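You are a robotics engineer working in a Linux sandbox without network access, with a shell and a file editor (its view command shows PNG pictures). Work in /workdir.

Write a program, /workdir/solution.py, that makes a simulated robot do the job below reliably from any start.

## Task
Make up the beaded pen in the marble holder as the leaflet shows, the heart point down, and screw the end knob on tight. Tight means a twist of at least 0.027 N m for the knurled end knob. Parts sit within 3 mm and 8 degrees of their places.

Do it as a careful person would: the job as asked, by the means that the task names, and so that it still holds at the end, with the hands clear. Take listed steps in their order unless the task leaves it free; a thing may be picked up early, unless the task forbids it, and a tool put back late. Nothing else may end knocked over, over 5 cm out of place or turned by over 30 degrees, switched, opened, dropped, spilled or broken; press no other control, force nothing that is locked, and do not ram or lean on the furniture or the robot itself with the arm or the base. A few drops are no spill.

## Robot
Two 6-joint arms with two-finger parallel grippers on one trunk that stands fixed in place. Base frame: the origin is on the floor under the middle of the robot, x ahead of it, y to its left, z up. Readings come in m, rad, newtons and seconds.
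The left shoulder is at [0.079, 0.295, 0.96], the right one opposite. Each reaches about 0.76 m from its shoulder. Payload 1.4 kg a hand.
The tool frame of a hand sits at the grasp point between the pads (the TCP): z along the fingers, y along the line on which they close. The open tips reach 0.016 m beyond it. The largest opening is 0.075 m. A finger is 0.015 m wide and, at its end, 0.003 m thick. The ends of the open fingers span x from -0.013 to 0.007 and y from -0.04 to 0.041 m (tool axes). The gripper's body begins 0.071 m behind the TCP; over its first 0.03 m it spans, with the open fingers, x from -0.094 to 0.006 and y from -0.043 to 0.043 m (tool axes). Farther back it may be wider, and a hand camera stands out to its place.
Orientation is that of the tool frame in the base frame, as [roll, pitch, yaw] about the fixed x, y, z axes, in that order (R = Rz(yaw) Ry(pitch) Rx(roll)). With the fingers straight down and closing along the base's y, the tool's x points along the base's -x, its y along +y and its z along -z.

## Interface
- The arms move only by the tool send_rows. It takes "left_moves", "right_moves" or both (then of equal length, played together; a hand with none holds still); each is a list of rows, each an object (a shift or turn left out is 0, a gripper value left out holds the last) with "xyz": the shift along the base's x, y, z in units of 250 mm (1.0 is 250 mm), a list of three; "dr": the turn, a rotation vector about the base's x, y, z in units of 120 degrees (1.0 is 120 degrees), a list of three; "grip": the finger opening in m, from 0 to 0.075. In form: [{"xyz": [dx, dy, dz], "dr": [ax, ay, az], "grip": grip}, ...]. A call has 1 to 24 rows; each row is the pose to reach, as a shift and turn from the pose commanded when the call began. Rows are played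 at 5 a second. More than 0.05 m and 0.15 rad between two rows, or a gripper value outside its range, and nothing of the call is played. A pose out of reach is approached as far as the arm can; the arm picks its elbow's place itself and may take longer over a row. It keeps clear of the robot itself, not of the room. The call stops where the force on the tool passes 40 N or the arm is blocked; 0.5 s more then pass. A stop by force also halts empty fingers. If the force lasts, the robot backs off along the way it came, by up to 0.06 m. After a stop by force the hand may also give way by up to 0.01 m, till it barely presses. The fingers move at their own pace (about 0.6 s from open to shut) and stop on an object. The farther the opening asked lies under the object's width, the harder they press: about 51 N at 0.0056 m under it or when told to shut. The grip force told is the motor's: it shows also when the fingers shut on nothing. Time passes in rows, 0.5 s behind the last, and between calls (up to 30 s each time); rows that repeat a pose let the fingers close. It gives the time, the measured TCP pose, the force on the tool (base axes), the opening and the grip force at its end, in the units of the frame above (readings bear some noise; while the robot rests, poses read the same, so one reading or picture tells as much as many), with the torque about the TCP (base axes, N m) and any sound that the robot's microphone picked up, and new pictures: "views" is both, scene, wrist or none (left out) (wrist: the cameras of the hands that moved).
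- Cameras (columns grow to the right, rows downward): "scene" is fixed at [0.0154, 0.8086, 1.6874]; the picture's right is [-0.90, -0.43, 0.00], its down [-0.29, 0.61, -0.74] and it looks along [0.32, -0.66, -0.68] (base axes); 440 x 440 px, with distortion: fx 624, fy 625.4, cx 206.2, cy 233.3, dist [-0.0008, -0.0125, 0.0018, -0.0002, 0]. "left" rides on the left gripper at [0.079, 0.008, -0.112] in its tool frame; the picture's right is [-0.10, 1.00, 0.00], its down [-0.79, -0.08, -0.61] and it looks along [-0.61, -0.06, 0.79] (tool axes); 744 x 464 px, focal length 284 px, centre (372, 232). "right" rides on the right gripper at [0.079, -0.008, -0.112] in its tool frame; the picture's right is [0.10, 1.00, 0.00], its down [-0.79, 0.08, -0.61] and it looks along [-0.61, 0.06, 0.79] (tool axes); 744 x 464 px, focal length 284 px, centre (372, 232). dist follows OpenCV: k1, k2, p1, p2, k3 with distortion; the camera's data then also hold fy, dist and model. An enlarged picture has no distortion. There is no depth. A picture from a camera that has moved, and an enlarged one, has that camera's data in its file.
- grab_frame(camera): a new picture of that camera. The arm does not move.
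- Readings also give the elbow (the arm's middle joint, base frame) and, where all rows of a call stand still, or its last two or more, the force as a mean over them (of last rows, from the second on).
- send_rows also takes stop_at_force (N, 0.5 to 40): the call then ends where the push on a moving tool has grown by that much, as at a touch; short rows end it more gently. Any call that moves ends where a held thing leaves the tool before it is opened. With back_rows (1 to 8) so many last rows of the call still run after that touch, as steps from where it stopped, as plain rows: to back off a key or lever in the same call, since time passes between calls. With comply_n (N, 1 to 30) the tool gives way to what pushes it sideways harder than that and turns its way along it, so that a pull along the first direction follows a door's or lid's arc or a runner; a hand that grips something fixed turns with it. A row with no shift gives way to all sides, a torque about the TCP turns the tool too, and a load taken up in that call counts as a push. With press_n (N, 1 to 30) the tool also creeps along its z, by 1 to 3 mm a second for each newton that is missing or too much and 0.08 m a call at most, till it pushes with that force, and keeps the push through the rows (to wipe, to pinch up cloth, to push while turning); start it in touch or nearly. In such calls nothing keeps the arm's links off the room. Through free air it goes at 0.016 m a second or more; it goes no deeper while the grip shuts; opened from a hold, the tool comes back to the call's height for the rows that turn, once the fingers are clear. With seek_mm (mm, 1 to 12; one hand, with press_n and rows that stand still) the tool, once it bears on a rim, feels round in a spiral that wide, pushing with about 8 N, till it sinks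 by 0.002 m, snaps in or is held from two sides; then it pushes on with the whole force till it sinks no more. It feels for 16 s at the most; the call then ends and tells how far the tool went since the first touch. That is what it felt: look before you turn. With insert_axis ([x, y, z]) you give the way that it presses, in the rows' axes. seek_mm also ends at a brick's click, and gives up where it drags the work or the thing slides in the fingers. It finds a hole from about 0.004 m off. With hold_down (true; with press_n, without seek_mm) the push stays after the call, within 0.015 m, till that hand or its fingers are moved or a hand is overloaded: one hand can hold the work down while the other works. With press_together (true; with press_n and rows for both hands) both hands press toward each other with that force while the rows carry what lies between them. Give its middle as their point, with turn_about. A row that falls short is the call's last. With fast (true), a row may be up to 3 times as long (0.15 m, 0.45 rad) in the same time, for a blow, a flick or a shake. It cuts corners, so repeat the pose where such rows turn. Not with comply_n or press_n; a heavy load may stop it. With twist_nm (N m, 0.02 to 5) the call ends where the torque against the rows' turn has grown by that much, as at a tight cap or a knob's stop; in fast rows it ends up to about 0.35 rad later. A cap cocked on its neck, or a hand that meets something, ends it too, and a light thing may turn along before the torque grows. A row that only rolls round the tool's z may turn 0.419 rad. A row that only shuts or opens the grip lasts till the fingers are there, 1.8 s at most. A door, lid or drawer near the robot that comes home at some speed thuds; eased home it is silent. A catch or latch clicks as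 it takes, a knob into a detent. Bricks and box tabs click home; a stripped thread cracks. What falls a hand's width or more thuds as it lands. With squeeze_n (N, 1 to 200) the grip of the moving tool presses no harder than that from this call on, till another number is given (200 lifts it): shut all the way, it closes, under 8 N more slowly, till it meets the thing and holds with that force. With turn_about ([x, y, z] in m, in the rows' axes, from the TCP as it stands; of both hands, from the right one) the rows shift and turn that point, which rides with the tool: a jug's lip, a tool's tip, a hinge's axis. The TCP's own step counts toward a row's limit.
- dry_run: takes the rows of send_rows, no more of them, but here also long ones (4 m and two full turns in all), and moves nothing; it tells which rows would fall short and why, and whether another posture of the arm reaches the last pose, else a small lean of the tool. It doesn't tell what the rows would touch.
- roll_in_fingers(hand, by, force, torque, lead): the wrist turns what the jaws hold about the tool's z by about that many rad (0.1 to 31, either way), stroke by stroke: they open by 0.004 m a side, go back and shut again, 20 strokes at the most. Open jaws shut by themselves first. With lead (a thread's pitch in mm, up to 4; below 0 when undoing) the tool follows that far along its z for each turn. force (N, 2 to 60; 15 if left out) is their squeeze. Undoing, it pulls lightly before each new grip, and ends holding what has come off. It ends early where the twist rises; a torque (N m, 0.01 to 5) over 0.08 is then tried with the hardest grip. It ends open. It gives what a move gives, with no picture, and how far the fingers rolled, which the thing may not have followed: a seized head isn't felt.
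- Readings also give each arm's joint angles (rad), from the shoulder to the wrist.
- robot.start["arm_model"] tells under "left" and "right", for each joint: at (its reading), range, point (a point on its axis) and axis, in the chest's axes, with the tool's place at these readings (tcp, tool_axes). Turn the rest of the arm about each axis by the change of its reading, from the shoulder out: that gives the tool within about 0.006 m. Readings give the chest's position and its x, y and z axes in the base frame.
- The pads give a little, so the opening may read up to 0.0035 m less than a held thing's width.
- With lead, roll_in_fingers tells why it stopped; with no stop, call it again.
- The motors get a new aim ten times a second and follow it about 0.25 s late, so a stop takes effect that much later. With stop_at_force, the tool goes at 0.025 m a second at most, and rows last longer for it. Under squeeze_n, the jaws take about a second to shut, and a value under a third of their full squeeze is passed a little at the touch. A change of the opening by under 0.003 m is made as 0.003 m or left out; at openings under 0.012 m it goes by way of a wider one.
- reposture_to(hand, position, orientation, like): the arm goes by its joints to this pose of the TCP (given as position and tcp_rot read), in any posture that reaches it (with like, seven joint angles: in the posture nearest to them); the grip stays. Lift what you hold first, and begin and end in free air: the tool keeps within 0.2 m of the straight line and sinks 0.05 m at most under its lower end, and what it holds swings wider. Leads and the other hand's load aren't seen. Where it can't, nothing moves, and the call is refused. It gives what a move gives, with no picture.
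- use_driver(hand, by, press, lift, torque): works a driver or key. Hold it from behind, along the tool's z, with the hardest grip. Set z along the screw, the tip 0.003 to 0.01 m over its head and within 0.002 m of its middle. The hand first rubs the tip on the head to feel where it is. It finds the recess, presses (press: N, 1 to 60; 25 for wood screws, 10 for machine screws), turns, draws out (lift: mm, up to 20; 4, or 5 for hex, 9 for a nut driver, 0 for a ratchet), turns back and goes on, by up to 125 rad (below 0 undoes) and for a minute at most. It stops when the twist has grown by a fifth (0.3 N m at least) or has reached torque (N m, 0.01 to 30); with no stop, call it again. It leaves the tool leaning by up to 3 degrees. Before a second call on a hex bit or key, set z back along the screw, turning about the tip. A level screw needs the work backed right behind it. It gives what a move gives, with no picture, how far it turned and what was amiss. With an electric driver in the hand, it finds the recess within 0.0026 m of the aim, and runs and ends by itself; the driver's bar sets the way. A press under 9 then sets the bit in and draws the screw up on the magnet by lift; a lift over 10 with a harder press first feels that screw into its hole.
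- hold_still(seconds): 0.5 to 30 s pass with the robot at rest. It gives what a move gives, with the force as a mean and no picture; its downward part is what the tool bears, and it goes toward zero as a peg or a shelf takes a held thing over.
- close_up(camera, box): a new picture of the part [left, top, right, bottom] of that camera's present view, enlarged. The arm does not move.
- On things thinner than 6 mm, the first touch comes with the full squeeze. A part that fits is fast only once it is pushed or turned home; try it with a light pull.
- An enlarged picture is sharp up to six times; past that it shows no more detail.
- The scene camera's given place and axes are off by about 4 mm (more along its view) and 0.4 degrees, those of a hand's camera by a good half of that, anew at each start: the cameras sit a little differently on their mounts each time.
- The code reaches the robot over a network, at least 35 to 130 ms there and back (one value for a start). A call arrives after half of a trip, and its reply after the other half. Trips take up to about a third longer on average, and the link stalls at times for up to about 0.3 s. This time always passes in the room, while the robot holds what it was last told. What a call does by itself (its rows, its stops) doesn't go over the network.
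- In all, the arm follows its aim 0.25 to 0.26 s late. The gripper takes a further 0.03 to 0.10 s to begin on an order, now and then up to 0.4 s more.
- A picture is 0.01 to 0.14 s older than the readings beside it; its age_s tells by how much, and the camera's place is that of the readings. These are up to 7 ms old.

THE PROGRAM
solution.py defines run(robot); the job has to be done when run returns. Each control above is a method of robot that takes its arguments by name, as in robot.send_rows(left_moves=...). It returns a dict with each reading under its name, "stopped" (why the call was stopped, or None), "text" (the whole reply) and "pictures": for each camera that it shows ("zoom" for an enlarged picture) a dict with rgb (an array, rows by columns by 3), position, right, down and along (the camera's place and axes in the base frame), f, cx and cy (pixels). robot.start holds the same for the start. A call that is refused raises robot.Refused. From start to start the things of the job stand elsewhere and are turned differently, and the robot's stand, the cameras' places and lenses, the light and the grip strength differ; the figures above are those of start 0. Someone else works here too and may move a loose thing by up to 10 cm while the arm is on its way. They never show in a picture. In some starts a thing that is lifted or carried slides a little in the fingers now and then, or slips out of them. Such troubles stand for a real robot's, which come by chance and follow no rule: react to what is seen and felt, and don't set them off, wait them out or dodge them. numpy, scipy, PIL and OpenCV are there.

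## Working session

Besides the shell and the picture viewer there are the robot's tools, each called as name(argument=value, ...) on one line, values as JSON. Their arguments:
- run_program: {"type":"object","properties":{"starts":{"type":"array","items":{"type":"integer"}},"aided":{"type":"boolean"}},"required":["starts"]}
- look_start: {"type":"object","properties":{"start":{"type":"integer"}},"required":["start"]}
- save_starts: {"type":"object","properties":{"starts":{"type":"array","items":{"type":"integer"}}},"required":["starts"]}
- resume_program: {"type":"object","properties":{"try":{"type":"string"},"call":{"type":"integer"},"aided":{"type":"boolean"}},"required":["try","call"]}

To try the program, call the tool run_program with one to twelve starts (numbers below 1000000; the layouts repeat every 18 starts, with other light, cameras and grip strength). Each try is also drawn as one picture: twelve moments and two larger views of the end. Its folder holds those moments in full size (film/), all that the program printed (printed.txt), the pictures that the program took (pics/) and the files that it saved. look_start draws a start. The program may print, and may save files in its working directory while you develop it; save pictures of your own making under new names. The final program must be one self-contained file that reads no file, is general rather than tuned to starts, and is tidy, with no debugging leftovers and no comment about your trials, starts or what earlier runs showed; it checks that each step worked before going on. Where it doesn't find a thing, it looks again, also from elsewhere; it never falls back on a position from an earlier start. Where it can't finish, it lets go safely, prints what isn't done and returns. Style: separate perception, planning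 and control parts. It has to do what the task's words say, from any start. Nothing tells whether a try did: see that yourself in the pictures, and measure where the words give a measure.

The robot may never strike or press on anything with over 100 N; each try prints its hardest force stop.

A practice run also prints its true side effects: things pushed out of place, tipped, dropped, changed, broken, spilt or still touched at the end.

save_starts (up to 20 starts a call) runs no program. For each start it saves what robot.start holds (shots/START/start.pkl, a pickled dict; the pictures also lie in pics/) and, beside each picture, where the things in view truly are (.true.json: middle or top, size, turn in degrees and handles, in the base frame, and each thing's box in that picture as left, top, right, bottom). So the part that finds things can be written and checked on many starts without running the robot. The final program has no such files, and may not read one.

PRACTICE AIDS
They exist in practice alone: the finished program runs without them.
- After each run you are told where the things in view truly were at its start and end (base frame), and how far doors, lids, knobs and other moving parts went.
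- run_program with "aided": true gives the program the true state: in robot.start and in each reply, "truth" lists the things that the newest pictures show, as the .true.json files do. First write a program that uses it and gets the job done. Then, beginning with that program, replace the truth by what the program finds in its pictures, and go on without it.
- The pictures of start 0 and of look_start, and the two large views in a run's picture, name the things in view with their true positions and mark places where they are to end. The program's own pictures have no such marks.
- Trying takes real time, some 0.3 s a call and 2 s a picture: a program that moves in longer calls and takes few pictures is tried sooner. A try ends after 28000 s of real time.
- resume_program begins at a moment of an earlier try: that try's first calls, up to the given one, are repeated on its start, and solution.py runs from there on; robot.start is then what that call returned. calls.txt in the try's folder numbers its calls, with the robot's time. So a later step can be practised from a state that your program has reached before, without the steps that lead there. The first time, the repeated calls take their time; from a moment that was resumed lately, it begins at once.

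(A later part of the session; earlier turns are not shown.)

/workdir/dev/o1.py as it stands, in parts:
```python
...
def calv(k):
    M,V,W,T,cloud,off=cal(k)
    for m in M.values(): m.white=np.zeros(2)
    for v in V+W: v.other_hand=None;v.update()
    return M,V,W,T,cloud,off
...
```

```bash
cd /workdir; cat src/32_survey.py src/50_control.py
```

```text
# =============================================================================
# Perception: what stands where on the table
# =============================================================================

CELL = 0.002
GRID = np.stack(np.meshgrid(np.arange(0.16, 0.80, CELL), np.arange(-0.46, 0.56, CELL), indexing="ij"), -1)
TABLE_HEIGHTS = np.arange(0.70, 0.785, 0.007)


def uncovered(view, solids=()):
    """Mask of the picture without what the hands and the given point sets cover."""
    mask = np.ones(view.size[::-1], np.uint8)
    hands = [p + piece @ R.T for p, R, opening in view.hands for piece in hand_pieces(opening)]
    for points in hands + list(solids):
        points = points[view.depth(points) > 0.005]
        if len(points) > 2:
            corners = np.round(view.project(points)).clip(-4000, 4000).astype(np.int32)
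            cv2.fillConvexPoly(mask, cv2.convexHull(corners), 0)
    return cv2.erode(mask, np.ones((7, 7))).astype(np.float32)


def overhead(view, image, z):
    """An image of the view, laid out on the grid as if all it shows lay at height z."""
    to_world = np.column_stack([[0, CELL, 0], [CELL, 0, 0], np.r_[GRID[0, 0], z] - view.place])
    lens = np.array([[view.f, 0, view.centre[0] - 0.5], [0, view.f, view.centre[1] - 0.5], [0, 0, 1]])
    return cv2.warpPerspective(image, lens @ view.axes.T @ to_world, GRID.shape[1::-1],
                               flags=cv2.INTER_LINEAR | cv2.WARP_INVERSE_MAP)


class Mosaic:
    """Many views laid over each other on a level plane: only what lies at its height comes out sharp."""

    def __init__(self, views, solids=()):
        self.views = views
        self.masks = [uncovered(view, solids) * (view.ray(np.dstack(np.indices(view.size[::-1])[::-1]))[..., 2] < -0.1)
                      for view in views]

    def layers(self, images, z):
        for view, image, mask in zip(self.views, images, self.masks):
            yield overhead(view, image, z), overhead(view, mask, z)

    def mean(self, images, z):
        total, count = 0.0, 0.5
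        for values, weights in self.layers(images, z):
            total, count = total + values * weights, count + weights
        return total / count

    def median(self, images, z):
        """Not a number where fewer than two views see the place."""
        stack = np.sort([np.where(weights > 0.9, values, np.inf) for values, weights in self.layers(images, z)], 0)
        count = np.isfinite(stack).sum(0)
        return np.where(count > 1, np.take_along_axis(stack, np.maximum(count - 1, 0)[None] // 2, 0)[0], np.nan)

    def colour(self, name, z):
        return self.mean([likeness(view, name) for view in self.views], z)


def blur(image, metres):
    return cv2.GaussianBlur(image, None, metres / CELL)


def peaks(responses, heights, least, apart=0.012):
    """Places where a stack of grid images has its local maxima, strongest first, as (strength, point)."""
    responses = np.array(responses)
    best = responses.max(0)
    cells = np.argwhere((best == ndimage.maximum_filter(best, int(2 * apart / CELL))) & (best > least))
    found = [(float(best[i, j]), np.r_[GRID[i, j], heights[responses[:, i, j].argmax()]]) for i, j in cells]
    return sorted(found, key=lambda peak: -peak[0])


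def balance_white(mosaic):
    """Take the table, which fills most of what lies under the hands, as grey."""
    for model in {view.model for view in mosaic.views}:
        samples = []
        for view, mask in zip(mosaic.views, mosaic.masks):
            if view.model is model:
                rows, columns = np.nonzero(mask[::8, ::8])
                places = view.at_height(8 * np.column_stack([columns, rows]), TABLE_HEIGHTS.mean())
                central = (np.abs(places[:, 0] - 0.47) < 0.11) & (np.abs(places[:, 1] - 0.05) < 0.25)
                samples.append(chroma(cv2.blur(view.rgb, (5, 5))[::8, ::8][rows, columns][central]))
        samples = np.vstack(samples)
        model.white = np.median(samples, 0)
        for radius in (0.12, 0.06, 0.04):
            model.white = np.median(samples[norm(samples - model.white) < radius], 0)
    for view in mosaic.views:
        view.update()


def find_blobs(mosaic, colour, heights, least=0.07):
    """Bead-sized spots of a colour."""
    layers = [mosaic.colour(colour, z) for z in heights]
    return peaks([blur(layer, 0.004) - blur(layer, 0.011) for layer in layers], heights, least)


def find_sockets(mosaic, heights):
    """Small dark spots in the middle of an even, pale disc."""
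    images = [np.log(view.rgb.mean(2, dtype=np.float32) + 10) for view in mosaic.views]
    images = [image - np.median(image) for image in images]
    radii = CELL * norm(np.dstack(np.indices((31, 31))) - 15.0)
    ring = ((radii > 0.011) & (radii < 0.030)).astype(np.float32)
    ring /= ring.sum()
    responses = []
    for z in heights:
        layer = mosaic.mean(images, z)
        around = cv2.filter2D(layer, -1, ring)
        uneven = np.sqrt(np.maximum(cv2.filter2D(layer ** 2, -1, ring) - around ** 2, 0))
        responses.append(around - blur(layer, 0.002) - 2 * uneven + 0.5 * np.minimum(around, 0))
    return peaks(responses, heights, 0.05, apart=0.04)


def find_pink_bars(mosaic, heights):
    """Places and headings of pink bars as long as the barrel's body, most likely first."""
    angles = np.radians(np.arange(0, 180, 10))
    offsets = CELL * (np.dstack(np.indices((51, 51))) - 25.0)
    best, turned = [], []
    for z in heights:
        layer, responses = mosaic.colour("pink", z), []
        for angle in angles:
            along, across = (np.abs(offsets @ level(a)[:2]) for a in (angle, angle + np.pi / 2))
            bar = (along < 0.035) & (across < 0.005)
            around = (along < 0.048) & (across < 0.016) & ~((along < 0.036) & (across < 0.008))
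            responses.append(cv2.filter2D(layer, -1, (bar / bar.sum() - 1.5 * around / around.sum()).astype(np.float32)))
        best.append(np.max(responses, 0))
        turned.append(angles[np.argmax(responses, 0)])
    found = []
    for strength, point in peaks(best, heights, 0.12, apart=0.04):
        cell = np.round((point[:2] - GRID[0, 0]) / CELL).astype(int)
        found.append((strength, point, turned[np.argmin(np.abs(heights - point[2]))][tuple(cell)]))
    return found


def find_leaflets(cloud):
    """The leaning planes on which most of the high features lie."""
    points = cloud[(cloud[:, 2] > TABLE_HEIGHTS[-1]) & (norm(cloud[:, :2]) < 1.1)]
    random, walls = np.random.default_rng(0), []
    while len(points) >= 25 and len(walls) < 3:
        a, b, c = points[random.integers(len(points), size=(3, 1500))]
        normals = unit(np.cross(b - a, c - a))
        normals *= -np.sign(np.sum(normals[:, :2] * a[:, :2], 1, keepdims=True))
        near = np.abs(points @ normals.T - np.sum(normals * a, 1)) < 0.003
        votes = near.sum(0) * (normals[:, 2] > 0.15) * (normals[:, 2] < 0.6)
        if votes.max() < 25:
            break
        inliers = points[near[:, votes.argmax()]]
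        middle = inliers.mean(0)
        normal = np.linalg.svd(inliers - middle, full_matrices=False)[2][2]
        normal *= np.sign(normal[2])
        along = unit(np.cross(normal, UP))
        low, high = np.percentile((inliers - middle) @ along, [1, 99])
        if high - low > 0.08 and np.ptp(inliers[:, 2]) > 0.05:
            walls.append(Wall(middle + (low + high) / 2 * along, normal, (high - low) / 2 + 0.05))
        points = points[np.abs((points - middle) @ normal) > 0.012]
    return walls


def patches(mask, least_area):
    """A mask for each connected patch of a mask."""
    labels, count = ndimage.label(mask)
    sizes = np.bincount(labels.ravel())[1:] * CELL ** 2
    return [labels == k + 1 for k in range(count) if sizes[k] > least_area]


def footprint(points):
    """The smallest rectangle round level points: middle, heading of its long side, and size."""
    middle, size, angle = cv2.minAreaRect((points[:, :2] * 1000).astype(np.float32))
    return np.array(middle) / 1000, np.radians(angle + 90 * (size[1] > size[0])), np.sort(size)[::-1] / 1000


def without_specks(mask, metres):
    cells = int(metres / CELL) | 1
    return cv2.morphologyEx(mask.astype(np.uint8), cv2.MORPH_OPEN,
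                            cv2.getStructuringElement(cv2.MORPH_ELLIPSE, (cells, cells))) > 0


def map_table(mosaic, table, walls):
    """Mask of the bare table on the grid, and blocks for the wooden and the tall things on it."""
    tints = [chroma(cv2.blur(view.rgb, (3, 3))) - view.model.white for view in mosaic.views]
    warm, yellow = (mosaic.median([np.ascontiguousarray(tint[..., k]) for tint in tints], table + 0.005)
                    for k in (0, 1))
    seen = np.isfinite(warm)
    warm, yellow = (blur(np.nan_to_num(layer), 0.002) for layer in (warm, yellow))
    cells = np.dstack([GRID, np.full(GRID.shape[:2], table)])
    before_walls = np.all([seen] + [wall.gap(cells) > 0 for wall in walls], 0)
    glaring = mosaic.median([view.rgb.max(2).astype(np.float32) for view in mosaic.views], table + 0.005) > 235
    bare = without_specks(before_walls & ~glaring & (np.hypot(warm, yellow) < 0.055), 0.010)
    labels, _ = ndimage.label(bare)
    bare = labels == np.bincount(labels[bare]).argmax()
    on_table = np.zeros(bare.shape, np.uint8)
    cv2.fillConvexPoly(on_table, cv2.convexHull(np.argwhere(bare)[:, ::-1].astype(np.int32)), 1)
    on_table = (cv2.erode(on_table, np.ones((5, 5))) > 0) & before_walls
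    wood = on_table & (yellow > 0.2) & (warm > 0.1)
    blocks = []
    for patch in patches(without_specks(wood, 0.006), 0.0006):
        blocks += wooden_blocks(mosaic.views, GRID[patch], table)
    pale = on_table & ~bare & ~ndimage.binary_dilation(wood, iterations=3)
    for patch in patches(without_specks(pale, 0.040), 0.003):
        rim = ndimage.binary_dilation(patch, iterations=10) & ~ndimage.binary_dilation(patch, iterations=5)
        if np.mean(on_table[rim] | ~before_walls[rim]) < 0.75:      # floor that shows beyond the table's edge
            continue
        middle, yaw, size = footprint(GRID[patch])
        corners = box_points(*size, 0, 0)[:4] @ rot(yaw * UP).T
        blocks.append(Block(middle + corners[:, :2], 0.004, table + DISPENSER_HEIGHT))
    return bare, blocks


def wooden_blocks(views, points, table):
    """The bead board with its pegs if the patch has that shape, else a block as high as the pen rest."""
    middle, yaw, size = footprint(points)
    if size[1] > 0.08:
        fit = fit_outline((("wood", BOARD),), views[::2], np.r_[middle, table], rot(yaw * UP),
                          spread_about(np.eye(3), [0.01, 0.01, 0.002], [0.002, 0.002, 0.05]), slack=0.002)
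        if fit.support > 0.4:
            slab, pegs = (fit.p + shape @ fit.R.T for shape in (BOARD[4:], BOARD_PEGS))
            return [Block(slab, 0.0, slab[:, 2].mean())] + [Block(peg, 0.0025, peg[2]) for peg in pegs]
    corners = box_points(*size, 0, 0)[:4] @ rot(yaw * UP).T
    return [Block(middle + corners[:, :2], 0.0, table + REST_HEIGHT)]


def clear_of(walls, found, by):
    return [item for item in found if all(wall.gap(item[1]) > by for wall in walls)]


def guess_table_height(mosaic, walls):
    """From where the coloured beads come out sharp; some may lie on the board."""
    feet = []
    for kind in (PURPLE, GREEN, HEART):
        blobs = clear_of(walls, find_blobs(mosaic, kind.colour, TABLE_HEIGHTS + kind.height / 2), 0.0)
        feet += [point[2] - kind.height / 2 for _, point in blobs[:1]]
    return float(np.median(feet)) if feet else float(TABLE_HEIGHTS.mean())
# =============================================================================
# Control
# =============================================================================

ROW_SHIFT, ROW_TURN, ROWS_PER_CALL = 0.25, np.radians(120), 24
FULL_OPENING = 0.075


class JointLag:
    """Running estimate of how far each joint trails its aim: a droop, and friction against the motion."""

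    def __init__(self):
        self.state = np.column_stack([np.zeros(6), np.array([3.0, 10.0, 8.0, 4.5, 5.5, 6.0]) * 1e-3])
        self.doubt = np.array([np.diag([0.005, 0.3 * friction]) ** 2 for friction in self.friction])

    @property
    def droop(self):
        return self.state[:, 0]

    @property
    def friction(self):
        return self.state[:, 1]

    def learn(self, directions, lags, travel):
        """One Kalman step from a move through free air."""
        self.doubt += np.diag([0.0007 + 0.012 * min(travel, 0.6), 0.0002 + 0.003 * min(travel, 0.6)]) ** 2
        for j in np.flatnonzero(directions):
            slope = np.array([1.0, directions[j]])
            gain = self.doubt[j] @ slope / (slope @ self.doubt[j] @ slope + 0.001 ** 2)
            self.state[j] += gain * np.clip(lags[j] - slope @ self.state[j], -0.015, 0.015)
            self.doubt[j] -= np.outer(gain, slope @ self.doubt[j])
        self.state[:] = np.clip(self.state, [-0.04, 0.001], [0.04, 0.025])


class Arm:
    """Moves one arm to true poses, making up for the friction and the play in its joints."""

    PLAY = np.array([2.5, 0.5, 0.0, 0.5, 1.8, 0.7]) * 1e-3      # rad by which a link trails its motor

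    def __init__(self, robot, side):
        self.robot, self.side = robot, side
        self.model = ArmModel(robot.start, side)
        self.joints = self.model.chain.rest.copy()
        self.read(robot.start)
        self.aim = self.motors.copy()
        self.lag = JointLag()
        self.partner = None

    def read(self, reply):
        """Take in the readings; the tool's pose refines the coarsely given joint angles."""
        q = np.array(reply[self.side + "_joint angles"])[MOVING_JOINTS]
        p, R, jacobian = self.model.chain.jacobian(q)
        turned = Rotation.from_euler("xyz", reply[self.side + "_tcp_rot"]).as_matrix()
        slopes = np.vstack([np.eye(6), 6 * jacobian[:3], jacobian[3:]])
        misses = np.r_[np.zeros(6), 6 * (reply[self.side + "_position"] - p), rotvec(turned @ R.T)]
        self.motors = q + np.linalg.lstsq(slopes, misses, rcond=None)[0]
        self.joints = np.clip(self.joints, self.motors - self.PLAY, self.motors + self.PLAY)
        self.opening = reply[self.side + "_grip_width"]
        self.reply = reply

    def take_reply(self, reply):
        self.read(reply)
        self.partner.read(reply)

    @property
    def pose(self):
        return self.model.pose(self.joints)

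    def send(self, aims, grip=None, **options):
        """Play joint aims, one a row. Returns why the robot stopped, or None."""
        chain = self.model.chain
        for first in range(0, len(aims), ROWS_PER_CALL):
            batch = np.array(aims[first:first + ROWS_PER_CALL])
            from_p, from_R = chain.pose(self.aim)
            rows = [{"xyz": ((p - from_p) / ROW_SHIFT).tolist(), "dr": (rotvec(R @ from_R.T) / ROW_TURN).tolist()}
                    for p, R in zip(*chain.pose(batch))]
            if grip is not None:
                rows[0]["grip"] = float(grip)
            self.take_reply(self.robot.send_rows(**{self.side + "_moves": rows}, **options))
            self.aim = batch[-1]
            if self.reply["stopped"]:
                self.aim = self.motors.copy()
                return self.reply["stopped"]
        return None

    def follow(self, path, free=True, **options):
        """Run through joint vectors, leading each joint by its friction, and come to rest without strain.

        A move through free air also teaches how much the arm droops here.
        """
        path = np.array(path)
        lead, leads, at = np.zeros(6), [], self.joints
        for q in path:
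            moving = np.abs(q - at) > 0.0008
            lead, at = np.where(moving, np.sign(q - at), lead), np.where(moving, q, at)
            leads.append(lead)
        aims = list(path + self.lag.droop + np.array(leads) * (self.lag.friction + self.PLAY))
        eased = aims[-1] - 0.7 * lead * self.lag.friction
        before = self.motors
        stopped = self.send(aims + [aims[-1], aims[-1], eased], **options)
        if free and not stopped:
            self.lag.learn(lead, aims[-1] - self.motors, np.abs(self.motors - before).max())
        return stopped

    def steps_to(self, target, step=0.035, turn=0.11):
        """Joint vectors on the straight way to a joint target, easing in and out."""
        p, R = self.model.pose(np.linspace(self.joints, target, 12))
        length = norm(np.diff(p, axis=0)).max() * 11
        angle = norm(rotvec(R[1:] @ np.swapaxes(R[:-1], 1, 2))).max() * 11
        count = int(np.ceil(max(length / step, angle / turn, 1e-3)))
        shares = np.r_[0.4, np.ones(count - 1), 0.45, 0.15] if count > 2 else np.ones(count)
        return self.joints + (np.cumsum(shares) / shares.sum())[:, None] * (target - self.joints)

    def line_to(self, p, R, step=0.02, turn=0.08):
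        """Joint vectors that carry the tool straight to a pose."""
        at, turned = self.pose
        swing = rotvec(R @ turned.T)
        count = int(np.ceil(max(norm(p - at) / step, norm(swing) / turn, 1e-3)))
        shares = np.arange(1, count + 1)[:, None] / count
        return self.model.joints_for(at + shares * (p - at), rot(shares * swing) @ turned, self.joints)[0]

    def move(self, p, R, step=0.02, **options):
        return self.follow(self.line_to(p, R, step), **options)

    def settle(self, p, R, tolerance=0.0007, tries=4):
        """Correct a small miss in free air."""
        for _ in range(tries):
            at, turned = self.pose
            if norm(at - p) < tolerance and norm(rotvec(turned @ R.T)) < 0.015:
                break
            self.move(p, R)

    def grip(self, opening, squeeze=None, rows=4):
        options = {} if squeeze is None else {"squeeze_n": squeeze}
        self.send([self.aim] * rows, grip=opening, **options)

    def view(self, picture=None):
        return View(self.model, self.joints, self.opening, picture, (*self.partner.pose, self.partner.opening))

    def look(self):
        """A whole picture of the hand's camera."""
        return self.view(self.robot.grab_frame(camera=self.side)["pictures"][self.side])

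    def zoom(self, points, margin=0.0):
        """An enlarged picture that takes in the given points, with a margin in metres around them."""
        whole = self.view()
        points = np.atleast_2d(points)
        pixels = whole.project(points)
        extent = np.ptp(pixels, axis=0) + 2 * margin * whole.f / max(whole.depth(points).min(), 0.05)
        size = whole.size * np.clip(np.max(extent / whole.size), 1 / 6, 1)
        corner = np.clip((pixels.min(0) + pixels.max(0) - size) / 2, 0, whole.size - size)
        box = np.round(np.r_[corner, corner + size]).astype(int).tolist()
        return self.view(self.robot.close_up(camera=self.side, box=box)["pictures"]["zoom"])
```

```bash
cd /workdir; cat dev/harness.py dev/xp.py
```

```text
import sys,os,pickle,time
sys.path.insert(0,'/workdir/dev')
from lib import *
import lib
np.set_printoptions(precision=1,suppress=True,linewidth=170)
REAL=[None];TRUTH={};COUNT=[0]
class Proxy:
    def __getattr__(s,n):
        if n.startswith('__'): raise AttributeError(n)
        a=getattr(REAL[0],n)
        if not callable(a): return a
        def f(**k):
            r=a(**k);COUNT[0]+=1;note(r)
            return r
        return f
def note(r):
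    T=r.get('truth')
    if T:
        names={t['name'] for t in T}
        for n in names: TRUTH[n]=[t for t in T if t['name']==n]
def attach(robot):
    REAL[0]=robot;note(robot.start);return Proxy()
def checkpoint(name,state):
    pickle.dump((state,TRUTH,COUNT[0]),open(name+'.pkl','wb'));print('checkpoint',name,'call',COUNT[0])
def restore(path):
    state,T,n=pickle.load(open(path,'rb'));TRUTH.update(T);COUNT[0]=n;return state
def save(v,name):
    cv2.imwrite(name+'.png',np.rot90(v.rgb,2)[...,::-1]);pickle.dump((v,dict(TRUTH)),open(name+'.view','wb'))
def sheet(files,out='/workdir/a.png',cols=2,scale=1.0):
    ims=[cv2.imread(f) if isinstance(f,str) else f for f in files]
    ims=[cv2.resize(i,(int(744*scale),int(464*scale)),interpolation=cv2.INTER_AREA) for i in ims]
    for i,f in zip(ims,files):
        if isinstance(f,str): cv2.putText(i,os.path.basename(f)[:-4],(4,14),0,0.5,(0,255,255))
    while len(ims)%cols: ims.append(ims[0]*0)
    cv2.imwrite(out,np.vstack([np.hstack(ims[i:i+cols]) for i in range(0,len(ims),cols)]))
def ld(n):
    v,T=pickle.load(open(n if n.endswith('.view') else n+'.view','rb'))
    if not hasattr(v,'other_hand'):
        v.other_hand=getattr(v,'other',None) if v.model.side=='right' else None
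        v.model.white=np.array([0.02,0.04])
    v.update();return v,T
def draw(v,pieces,p,R,shift=(0,0),im=None,like=None):
    if im is None:
        im=v.rgb[...,::-1].copy() if like is None else cv2.cvtColor((likeness(v,like)*255).astype(np.uint8),cv2.COLOR_GRAY2BGR)
    for c,X,u,n in outline(v,pieces,p,R):
        for a in u+shift: cv2.circle(im,tuple(np.round((a-.5)*16).astype(int)),12,(255,255,0),-1,cv2.LINE_AA,4)
    return im
def up(im): return np.rot90(im,2).copy()
from harness import *
D=np.radians
def jump(a,p,R):
    q,ok=a.model.joints_for(np.array(p),R);assert ok,(p,q)
    st=a.follow(a.steps_to(q))
    if st or norm(a.pose[0]-p)>0.01: print('SHORT',st,(a.pose[0]-p)*1000,a.reply['text'][:600])
def aim_cam(a,target,yaw,tilt,dist):
    R=tool_rotation(D(yaw),D(tilt));c,A=a.model.camera(np.zeros(3),R)
    d=A@unit([0,-0.25,1]);jump(a,target-d*dist-c,R)
def tr(n,k=0):
    t=TRUTH[n][k];return n,t['centre'],t['yaw'],t['tilt']
def both(L,Rt,c,m,name):
    for a in(L,Rt):
        v=a.zoom(c,m);v.other=(*L.pose,L.opening);save(v,name+a.side[0])
ROD=(("gold",turned_solid([(1.3,55),(1.3,78.4),(0.7,79)],16)),)
def whiten(L,Rt):
    V=pickle.load(open('/workdir/runs/009_start3/survey.pkl','rb'))[0][3]
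    G=np.stack(np.meshgrid(np.arange(0.35,0.52,0.01),np.arange(-0.1,0.3,0.01),[0.737]),-1).reshape(1,-1,3)
    for a in(L,Rt):
        C=[]
        for v in V:
            if v.model.side==a.side:
                u=v.project(G);C.append(chroma(v.sample(v.rgb,u))[v.inside(u)])
        a.model.white=np.median(np.vstack(C),0)
ROD=(("gold",turned_solid([(1.3,45),(1.3,78.4),(0.7,79)],16)),)
def measure_views(V,K,pen,penR,loc,locR,name=None):
    p,R=V[0].tcp,V[0].tool
    K=squashed(K,locR,V[0].opening);g=fit_outline(K.pieces,V,p+R@loc,R@locR,spread_about(R,[0.002,0.0007,0.002],0.03),reach=0.007,slack=[0.0002,0.004])
    for v,s in zip(V,g.shifts): v.centre=v.centre+s
    f=fit_outline(ROD,V,pen,penR,spread_about(np.eye(3),0.005,0.02),reach=0.006,slack=0.00005)
    top=f.p+0.079*f.R[:,2]
    print(name,'part',np.round(g.supports,2).tolist(),g.shifts.ravel(),'loc',R.T@(g.p-p)*1000,np.degrees(g.R[:2,2]),'rod',np.round(f.supports,2).tolist(),np.degrees(f.R[:2,2]),'part-top',(g.p-top)*1000)
    ims=[]
    for v,s in zip(V,'wo'):
        im=draw(v,ROD,f.p,f.R);draw(v,K.pieces,g.p,g.R,im=im);ims.append(up(im))
    return top-0.079*UP,g.p,g.R,ims
def measure(W,O,K,pen,loc,locR,name=None):
    top=pen+0.079*UP;p,R=W.pose
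    V=[a.zoom([top-0.03*UP,p+R@loc],0.012) for a in(W,O)]
    for v,s in zip(V,'wo'): save(v,name+s)
    *out,ims=measure_views(V,K,pen,np.eye(3),loc,locR,name)
    for im,s in zip(ims,'wo'): cv2.imwrite(name+s+'.png',im)
    return out
def pick(a,K,c,R,loc,name,squeeze,opening=0.03,to=0.0):
    p=c-R@loc;a.grip(opening)
    jump(a,p+0.19*UP,R);a.move(p+0.02*UP,R);a.settle(p+0.02*UP,R)
    v=a.zoom(c,0.01);f=fit_outline(K.pieces,[v],c,np.eye(3),spread_about(np.eye(3),[0.005,0.005,0.0005],0.01),slack=0.0001);print(name,(f.p-c)*1000,f.supports);c=f.p;p=c-R@loc
    a.move(p,R,step=0.005);a.settle(p,R);save(a.zoom(c,0.01),name+'0');print('miss',(a.pose[0]-p)*1000);a.grip(to,squeeze=squeeze,rows=10);print(a.opening,a.reply[a.side+'_gripper_force']);save(a.zoom(c,0.01),name+'1')
    a.move(p+0.19*UP,R)
def align(W,O,K,pen,loc,R,name,n=3):
    p=pen+(0.079+K.height/2+0.009)*UP-R@loc;W.move(p+0.01*UP,R);W.move(p,R);W.settle(p,R);locR=R.T
    for k in range(n):
        found,c,A=measure(W,O,K,pen,loc,locR,name+'%d'%k);p,R0=W.pose;loc=R0.T@(c-p)
        pen=found if k==0 else np.r_[found[:2],pen[2]]
        p=pen+(0.079+K.height/2+0.003)*UP-R@loc;W.move(p,R);W.settle(p,R,0.0005)
    measure(W,O,K,pen,loc,locR,name+'f')
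    return pen,loc,p
import dataclasses
def squashed(K,locR,opening):
    if K.colour=='gold': return K
    y=locR[1];S=np.eye(3)-max(0,1-opening/K.width)*np.outer(y,y)
    return dataclasses.replace(K,pieces=tuple((c,P@S) for c,P in K.pieces))
def arc(a,c,loc,y0,y1,tilt,step=0.1,**o):
    n=int(np.ceil(abs(y1-y0)/step));R=np.array([tool_rotation(y,tilt) for y in np.linspace(y0,y1,n+1)[1:]])
    q,ok=a.model.joints_for(c-R@loc,R,a.joints);assert ok.all(),ok
    return a.follow(q,**o)
```

```bash
cd /workdir; cat dev/data.py dev/o1.py dev/s2.py dev/exp1.py; cat tab.py; ls shots/0 shots/0/pics; cat shots/0/pics/*scene.true.json | head -c 3500
```

```text
import pickle,glob,sys,os,time
sys.path.insert(0,'/workdir/dev')
from lib import *
np.set_printoptions(precision=2,suppress=True,linewidth=170)
def load(k):
    run=glob.glob(f'/workdir/runs/00[67]_start{k+18}')[0]
    L=pickle.load(open(run+'/log.pkl','rb'));st=L[0];st['pictures']=st['pics']
    truth={}
    for d in L:
        for t in d.get('truth',[]): truth.setdefault((t['name'],tuple(np.round(np.array(t['centre'])/0.004))) ,t)
    T=[]
    for t in truth.values():
        if not any(u['name']==t['name'] and norm(np.array(u['centre'])-t['centre'])<0.01 for u in T): T.append(t)
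    M={h:ArmModel(st,h) for h in('left','right')}
    V={tag:[View(M[d['hand']],np.array(d[d['hand']+'_joint angles'])[MOVING_JOINTS],0.075,d['pics'][d['hand']]) for d in L if d['tag']==tag] for tag in('pose','val')}
    return M,V['pose'],V['val'],T
def cal(k):
    f=f'/workdir/cache/cal{k}.pkl'
    if os.path.exists(f): return pickle.load(open(f,'rb'))
    M,V,W,T=load(k);m=match_features(V);calibrate(list(M.values()),V,m)
    for v in W: v.update()
    out=(M,V,W,T,triangulate_features(V,m));os.makedirs('/workdir/cache',exist_ok=True);pickle.dump(out,open(f,'wb'));return out
from data import *
from harness import sheet
def calv(k):
    M,V,W,T,cloud,off=cal(k)
    for m in M.values(): m.white=np.zeros(2)
    for v in V+W: v.other_hand=None;v.update()
    return M,V,W,T,cloud,off
def open_mask(v):
    m=np.ones(v.size[::-1],np.uint8)
    for piece in hand_pieces(v.opening):
        cv2.fillConvexPoly(m,cv2.convexHull(np.round(v.project(v.tcp+piece@v.tool.T)).clip(-3000,3000).astype(np.int32)),0)
    return cv2.erode(m,np.ones((9,9))).astype(np.float32)
if __name__=='__main__':
  rows=[]
  for k in map(int,sys.argv[1:]):
    M,V,W,T,cloud,off=calv(k);row=[]
    X,Y=np.meshgrid(np.arange(0.8,0.2,-0.002),np.arange(0.45,-0.45,-0.002),indexing='ij')
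    for h in (0.005,0.044,0.07):
        G=np.stack([X,Y,X*0+0.74+off[2]+h],-1);S=[]
        for v in V:
            u=v.project(G);ok=v.inside(u,2)&(v.sample(open_mask(v),u)>0.9)&(v.depth(G)>0.05)
            S.append(np.where(ok[...,None],v.sample(v.rgb,u),np.nan))
        row.append(np.nan_to_num(np.nanmedian(S,0)).astype(np.uint8))
    rows.append(np.hstack(row))
  cv2.imwrite('/workdir/a.png',np.vstack(rows)[...,::-1])
from o1 import *
tiles=[]
def px(p): c=np.round((np.atleast_2d(p)[:,:2]-GRID[0,0])/CELL).astype(np.int32);return c[:,::-1].copy()
for k in map(int,sys.argv[2:]):
    M,V,W,T,cloud,off=calv(k);t0=time.time();mo=Mosaic(V);balance_white(mo);walls=find_leaflets(cloud)
    t=guess_table_height(mo,walls);S=clear_of(walls,find_sockets(mo,t+0.044+np.arange(-0.012,0.009,0.004)),0.035);tz=S[0][1][2]-0.044
    mo=Mosaic(V,[S[0][1]+turned_solid([(42,2),(42,-44)])]);t1=time.time()
    bare,blocks=map_table(mo,tz,walls);t2=time.time()
    im=np.dstack([mo.mean([v.rgb[...,c].astype(np.float32) for v in V],tz+0.005) for c in(2,1,0)]).astype(np.uint8)
    im[bare]=im[bare]*0.7+[0,50,0]
    cells=np.dstack([GRID,np.full(GRID.shape[:2],tz)])
    for w in walls: im[np.abs(w.gap(cells))<0.002]=(255,0,255)
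    for b in blocks: cv2.polylines(im,[px(b.corners)],True,(0,0,255) if b.top-tz>0.05 else (255,255,0),1 if b.corners.ndim>1 else 2)
    cv2.circle(im,tuple(px(S[0][1])[0].tolist()),20,(0,255,255),1)
    tiles.append(im[::-1,::-1])
    h=[t for t in T if t['name']=='marble pen holder'][0]
    H=tz+np.arange(0.002,0.024,0.005)
    def show(found,names,dz=0,n=5):
        tt=[np.array(t['centre'])+off+dz*UP for t in T if t['name'] in names];out=[]
        for f in clear_of(walls,found,0)[:n]:
            d=min((f[1]-t for t in tt),key=norm);out.append('%.2f'%f[0]+('!' if norm(d[:2])<(0.035 if names==['pen barrel'] else 0.008) else 'x'))
        return ' '.join(out)
    print(k,'| bar',show(find_pink_bars(mo,H[1::3]),['pen barrel'],0,3),'|',' | '.join(c[:2]+' '+show(find_blobs(mo,c,H),n,0,m) for c,n,m in(('purple',['purple bead'],2),('green',['green bead'],2),('red',['heart bead'],2),('gold',['gold spacer','knurled end knob'],7))))
    print('    ',round((t-0.74-off[2])*1000),len(walls),np.round([np.degrees(np.arcsin(w.normal[2])) for w in walls]),[round(s[0],2) for s in S[:3]],np.round((S[0][1]-h['centre']-off-0.022*UP)*1000),len(blocks),round(t1-t0,1),round(t2-t1,1))
cv2.imwrite(sys.argv[1],np.vstack([np.hstack(tiles[i:i+3]) for i in range(0,len(tiles),3)]))
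import sys
sys.path.insert(0,'/workdir/dev')
from harness import *
from t5 import blob
D=np.radians
POSES=[(0.28,0.36,1.02,10,5,0),(0.39,0.34,0.95,-45,25,0),(0.38,0.24,1.02,35,25,-15),(0.28,0.18,0.94,-10,22,20),(0.39,0.12,0.93,30,20,0),
(0.37,0.06,1.02,-60,5,-10),(0.30,0.0,0.96,0,5,0),(0.38,-0.05,0.98,-30,30,15)]
def jump(a,p,R):
    q,ok=a.model.joints_for(np.array(p),R);assert ok,(p,q)
    a.follow(a.steps_to(q));at,T=a.pose
    print('jump miss',(at-p)*1000,rotvec(T@R.T)*1000)
def run(robot):
    r=attach(robot);L,Rt=Arm(r,'left'),Arm(r,'right');L.partner,Rt.partner=Rt,L
    jump(Rt,[0.24,-0.4,1.0],tool_rotation(0,0));V=[]
    for a,sg in((L,1),(Rt,-1)):
        for x,y,z,yaw,tilt,side in POSES:
            jump(a,[x,y*sg,z],tool_rotation(D(yaw*sg),D(tilt))@rot([D(side*sg),0,0]));V.append(a.look())
        jump(a,[0.24,0.4*sg,1.0],tool_rotation(0,0))
    print('calib',calibrate([L.model,Rt.model],V,match_features(V)))
    off=[]
    for n in('green bead','purple bead'):
        c=np.array(TRUTH[n][0]['centre']);o=[(v,blob(v,n,c)) for v in V];o=[a for a in o if a[1] is not None]
        off.append(nearest_point(np.array([v.place for v,_ in o]),np.array([v.ray(u) for v,u in o]))-c)
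    print(np.array(off)*1000);off=np.mean(off,0)
    checkpoint('survey',(L,Rt,off,V))
    for n in('marble pen holder','pen barrel','purple bead','gold spacer','heart bead','knurled end knob'):
        t=TRUTH[n][0];c=np.array(t['centre'])+off;print(t)
        a=L if c[1]>-0.05 else Rt
        if n[0]=='m': c[2]+=0.022
        yaw=heading(c-a.model.chain.points[0])
        for k,(tilt,h,back) in enumerate([(30,0.03,0.0),(0,0.06,0.06)]):
            p=c+h*UP-back*level(yaw);R=tool_rotation(yaw,D(tilt))
            if not a.model.joints_for(p,R)[1]: p=p-0.04*level(yaw)
            jump(a,p+0.08*UP-0.03*level(yaw),tool_rotation(yaw,D(30)));a.move(p,R)
            print('miss',(a.pose[0]-p)*1000);a.settle(p,R);print('miss',(a.pose[0]-p)*1000,a.droop*1000)
            save(a.zoom(c,0.06 if n[:3]=='pen' else 0.01),n.split()[0]+str(k))
        jump(a,p+0.1*UP-0.05*level(yaw),tool_rotation(yaw,D(30)))
        if a is Rt: jump(Rt,[0.24,-0.4,1.0],tool_rotation(0,0))
import json,pickle,numpy as np
from PIL import Image
for s in range(18):
    T={}
    L=[]
    for c in ['scene','left','right']:
        for t in json.load(open(f'shots/{s}/pics/000_{c}.true.json'))['things']:
            k=(t['name'],tuple(t['centre']))
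            if k not in T: T[k]=t
    st=pickle.load(open(f'shots/{s}/start.pkl','rb'))
    print('---',s,'scene',st['pictures']['scene']['position'],st['pictures']['scene']['f'],'L',st['left_position'],'R',st['right_position'], st['chest position'])
    for k,t in sorted(T.items()):
        if 'roll' in k[0]: continue
        print('   %-20s'%t['name'],t['centre'],t['size'],t['yaw'],t['tilt'],t['foot_top_z'])
ims=[Image.fromarray(pickle.load(open(f'shots/{s}/start.pkl','rb'))['pictures']['scene']['rgb']) for s in range(18)]
for j in range(2):
    M=Image.new('RGB',(440*3,440*3))
    for i in range(9): M.paste(ims[j*9+i],((i%3)*440,(i//3)*440))
    M.save(f'scenes{j}.png')
shots/0:
pics
start.pkl

shots/0/pics:
000_left.json
000_left.png
000_left.true.json
000_right.json
000_right.png
000_right.true.json
000_scene.json
000_scene.png
000_scene.true.json
{"time_s": 0.0, "things": [{"name": "marble pen holder", "centre": [0.407, 0.258, 0.762], "size": [0.08, 0.08, 0.044], "yaw": -4.0, "tilt": 0, "foot_top_z": [0.74, 0.784], "box": [121, 336, 168, 387]}, {"name": "pen barrel", "centre": [0.511, 0.178, 0.761], "size": [0.01, 0.012, 0.158], "yaw": 104.0, "tilt": 90, "foot_top_z": [0.756, 0.766], "box": [105, 281, 132, 344]}, {"name": "purple bead", "centre": [0.482, -0.14, 0.757], "size": [0.016, 0.016, 0.014], "yaw": 15.0, "tilt": 0, "foot_top_z": [0.75, 0.764], "box": [202, 215, 209, 222]}, {"name": "gold spacer", "centre": [0.397, -0.054, 0.744], "size": [0.014, 0.014, 0.008], "yaw": -7.0, "tilt": 0, "foot_top_z": [0.74, 0.748], "box": [221, 256, 228, 262]}, {"name": "heart bead", "centre": [0.437, 0.041, 0.75], "size": [0.026, 0.011, 0.02], "yaw": -147.0, "tilt": 0, "foot_top_z": [0.74, 0.76], "box": [184, 275, 193, 286]}, {"name": "gold spacer", "centre": [0.579, 0.079, 0.744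], "size": [0.014, 0.014, 0.008], "yaw": -62.0, "tilt": 0, "foot_top_z": [0.74, 0.748], "box": [114, 269, 121, 276]}, {"name": "green bead", "centre": [0.388, -0.091, 0.747], "size": [0.016, 0.016, 0.014], "yaw": -125.0, "tilt": 0, "foot_top_z": [0.74, 0.754], "box": [231, 245, 237, 252]}, {"name": "knurled end knob", "centre": [0.427, 0.181, 0.748], "size": [0.014, 0.014, 0.016], "yaw": -3.0, "tilt": 0, "foot_top_z": [0.74, 0.756], "box": [153, 328, 161, 337]}, {"name": "pen rest", "centre": [0.504, 0.207, 0.75], "size": [0.08, 0.036, 0.02], "yaw": -76.0, "tilt": 0, "foot_top_z": [0.74, 0.76], "box": [99, 309, 131, 348]}, {"name": "purple washi roll", "centre": [0.454, -0.572, 0.767], "size": [0.038, 0.038, 0.015], "yaw": 0.0, "tilt": 90, "foot_top_z": [0.747, 0.787], "box": [278, 117, 293, 132]}, {"name": "green washi roll", "centre": [0.454, -0.627, 0.767], "size": [0.038, 0.038, 0.015], "yaw": 0.0, "tilt": 90, "foot_top_z": [0.747, 0.787], "box": [286, 107, 300, 122]}, {"name": "roll rest", "centre": [0.455, -0.6, 0.745], "size": [0.095, 0.044, 0.011], "yaw": -90.0, "tilt": 0, "foot_top_z": [0.74, 0.751], "box": [275, 117, 302, 136]}, {"name": "washi dispenser", "centre": [0.488, -0.27, 0.78], "size": [0.11, 0.105, 0.08], "yaw": -90.0, "tilt": 0, "foot_top_z": [0.74, 0.82], "box": [198, 178, 252, 210]}, {"name": "pink washi roll", "centre": [0.544, -0.573, 0.767], "size": [0.038, 0.038, 0.015], "yaw": 0.0, "tilt": 90, "foot_top_z": [0.747, 0.787], "box": [247, 109, 263, 124]}, {"name": "roll rest", "centre": [0.545, -0.6, 0.745], "size": [0.095, 0.044, 0.011], "yaw": -90.0, "tilt": 0, "foot_top_z": [0.74, 0.751], "box": [244, 110, 271, 130]}, {"name": "bead board", "centre": [0.479, -0.089, 0.748], "size": [0.136, 0.1, 0.017], "yaw": -89.0, "tilt": 0, "foot_top_z": [0.74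, 0.757], "box": [188, 212, 230, 262]}]}
```

View /workdir/scenes0.png

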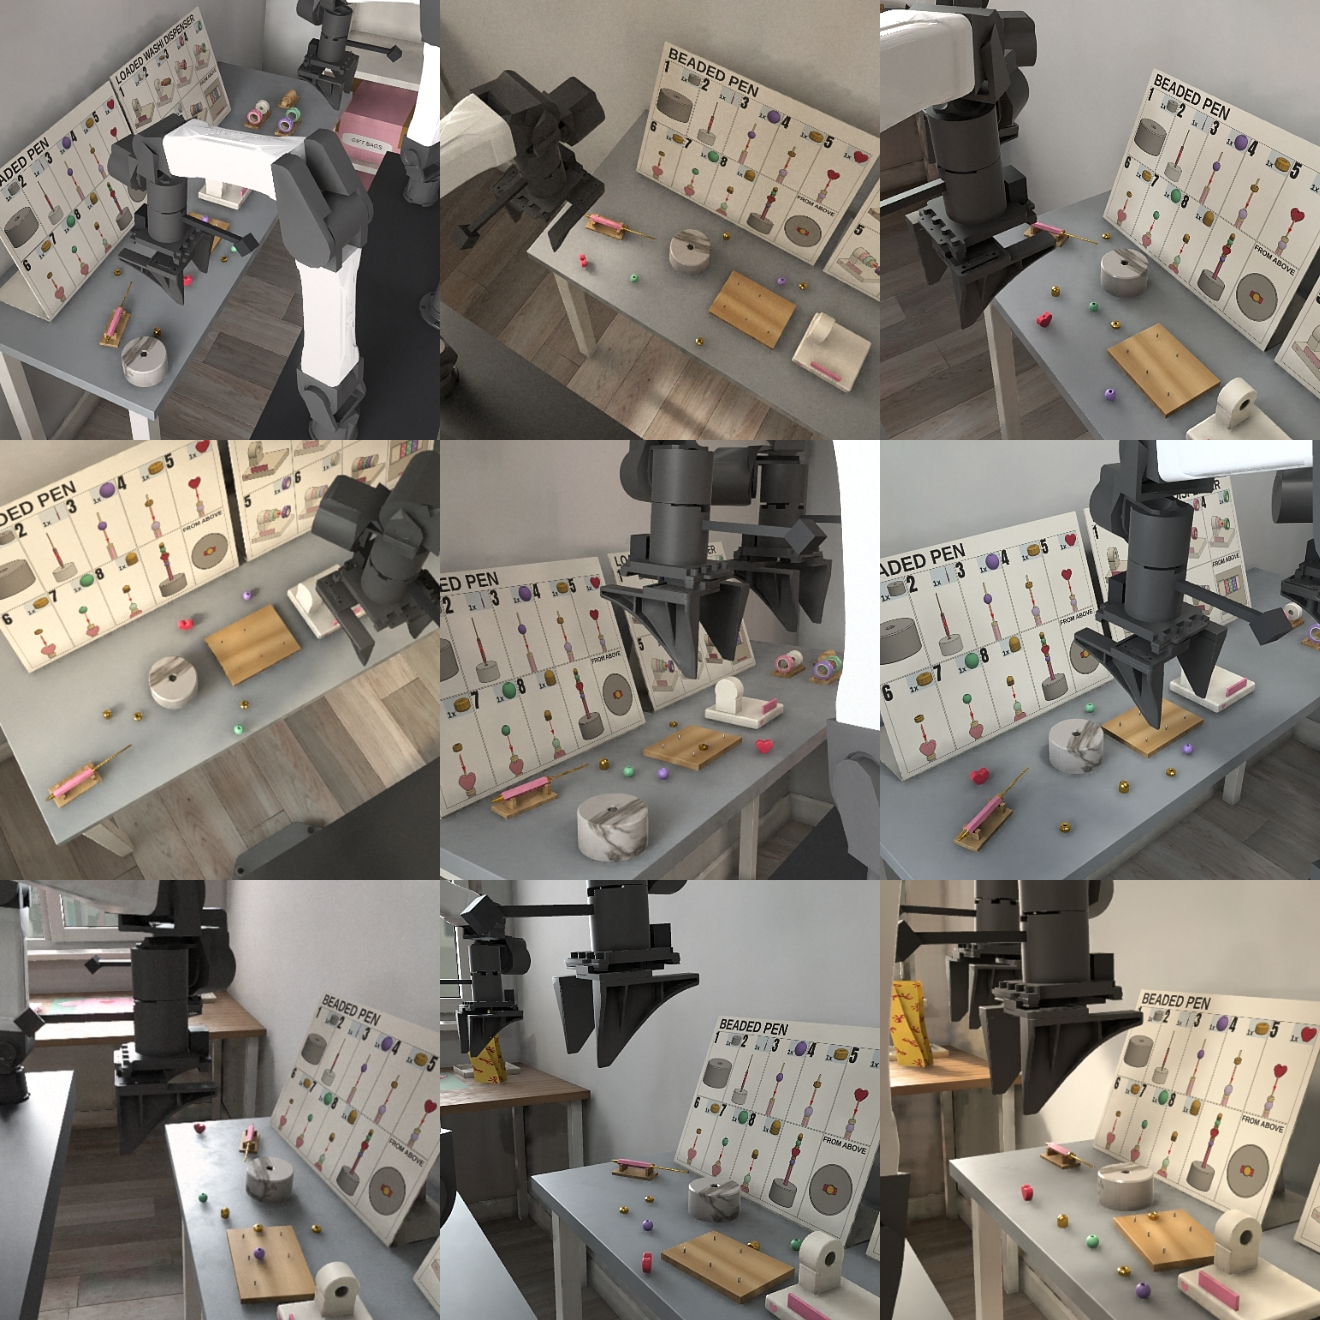

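```bash
cd /workdir; cat > dev/q.py <<'EOF'
from o1 import *
ab={'marble pen holder':'H','pen barrel':'B','purple bead':'P','gold spacer':'S','heart bead':'R','green bead':'G','knurled end knob':'K','bead board':'bd','washi dispenser':'D'}
for k in range(18):
    M,V,W,T,cloud,off=calv(k)
    s=[]
    for n,a in ab.items():
        for t in T:
            if t['name']==n:
                c=t['centre'];s.append('%s(%d,%d%s%s%s)'%(a,c[0]*1000,c[1]*1000,',y%d'%t['yaw'] if a in('B','R','bd','H') else '',',t%d'%t['tilt'] if t['tilt']>3 and a!='B' else '','^' if t['foot_top_z'][0]>0.745 and a!='B' else ''))
    print(k,' '.join(s))
EOF
python3 dev/q.py
```

```text
0 H(407,258,y-4) B(511,178,y104) P(482,-141^) S(397,-55) S(579,79) R(437,41,y-147) G(388,-91) K(427,181) bd(479,-90,y-89) D(487,-270)
1 H(517,97,y15) B(489,246,y102) P(566,-82) S(376,-8) S(581,-122) R(391,266,y-131) G(415,162) K(596,56) bd(485,-60,y-90) D(487,-220)
2 H(602,73,y9) B(571,233,y120) P(443,-110) S(650,193) S(529,-5) R(437,60,y12) G(521,45) K(488,111) bd(535,-110,y-90) D(537,-270)
3 H(486,95,y9) B(421,284,y95) P(570,-102) S(469,174) S(398,9) R(574,23,y65) G(365,39) K(497,216) bd(485,-60,y-90) D(487,-220)
4 H(410,158,y-180) B(560,120,y82) P(461,-18) S(457,-122^) S(566,-204) R(386,-187,y38) G(504,4) K(551,3) bd(483,-137,y-90) D(487,-320)
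5 H(560,133,y-148) B(542,291,y109) P(454,2) S(438,60) S(458,245) R(610,270,y80) G(636,32) K(459,135) bd(535,-10,y-90) D(537,-170)
6 H(503,98,y177) B(503,236,y70) P(439,-73^) S(453,-16^) S(544,-21) R(419,327,y-40) G(386,84) K(414,38) bd(451,-77,y-94) D(488,-220)
7 H(546,-25,y-69) B(537,163,y125) P(425,-29) S(424,44) S(480,62) R(366,-129,y56) G(568,-180) K(515,-156,t90) bd(457,-169,y-80) D(487,-320)
8 H(521,175,y93) B(519,352,y94) P(397,-60) S(405,-10) S(507,82^) R(398,244,y-94) G(407,65) K(402,137) bd(499,35,y-101) D(487,-120)
9 H(509,66,y141) B(339,140,y133) P(573,68,t97) S(378,31) S(389,190) R(492,-85,y64) G(446,-4) K(657,-9) bd(598,-53,y-45) D(712,-164)
10 H(320,159,y-162) B(430,230,y113) P(551,-88) S(338,-189) S(518,125) R(529,-20,y-63) G(429,98) K(517,-214) bd(435,-110,y-90) D(438,-270)
11 H(543,-18,y121) B(509,140,y61) P(460,-103^) S(439,144) S(510,-185^) R(413,35,y-108) G(402,122) K(401,-142) bd(485,-160,y-90) D(487,-320)
12 H(447,194,y103) B(565,227,y118) P(631,75) S(579,54) S(452,-57) R(541,29,y155) G(494,38) K(535,104) bd(535,-110,y-90) D(538,-270)
13 H(512,149,y-93) B(374,141,y89) P(483,47) S(421,180) S(478,1) R(467,-49,y-77) G(370,-64) K(350,31) bd(435,-160,y-90) D(437,-320)
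14 H(418,195,y114) B(512,340,y88) P(556,-22,t68) S(445,318) S(539,173) R(538,218,y-3) G(499,206) K(383,-74) bd(496,30,y-103) D(487,-120)
15 H(567,210,y-169) B(444,171,y84) P(512,40) S(542,94) S(414,20) R(505,89,y-43) G(389,-239) K(372,-136) bd(485,-110,y-90) D(487,-270)
16 H(544,94,y91) B(441,283,y117) P(468,49) S(404,147) S(563,163) R(571,-91,y40) G(401,-95) K(593,28) bd(485,-60,y-90) D(487,-220)
17 H(303,189,y-5) B(394,198,y79) P(471,81) S(383,-9) S(474,43) R(296,100,y163) G(369,36) K(312,-40) bd(385,-110,y-90) D(387,-270)
```

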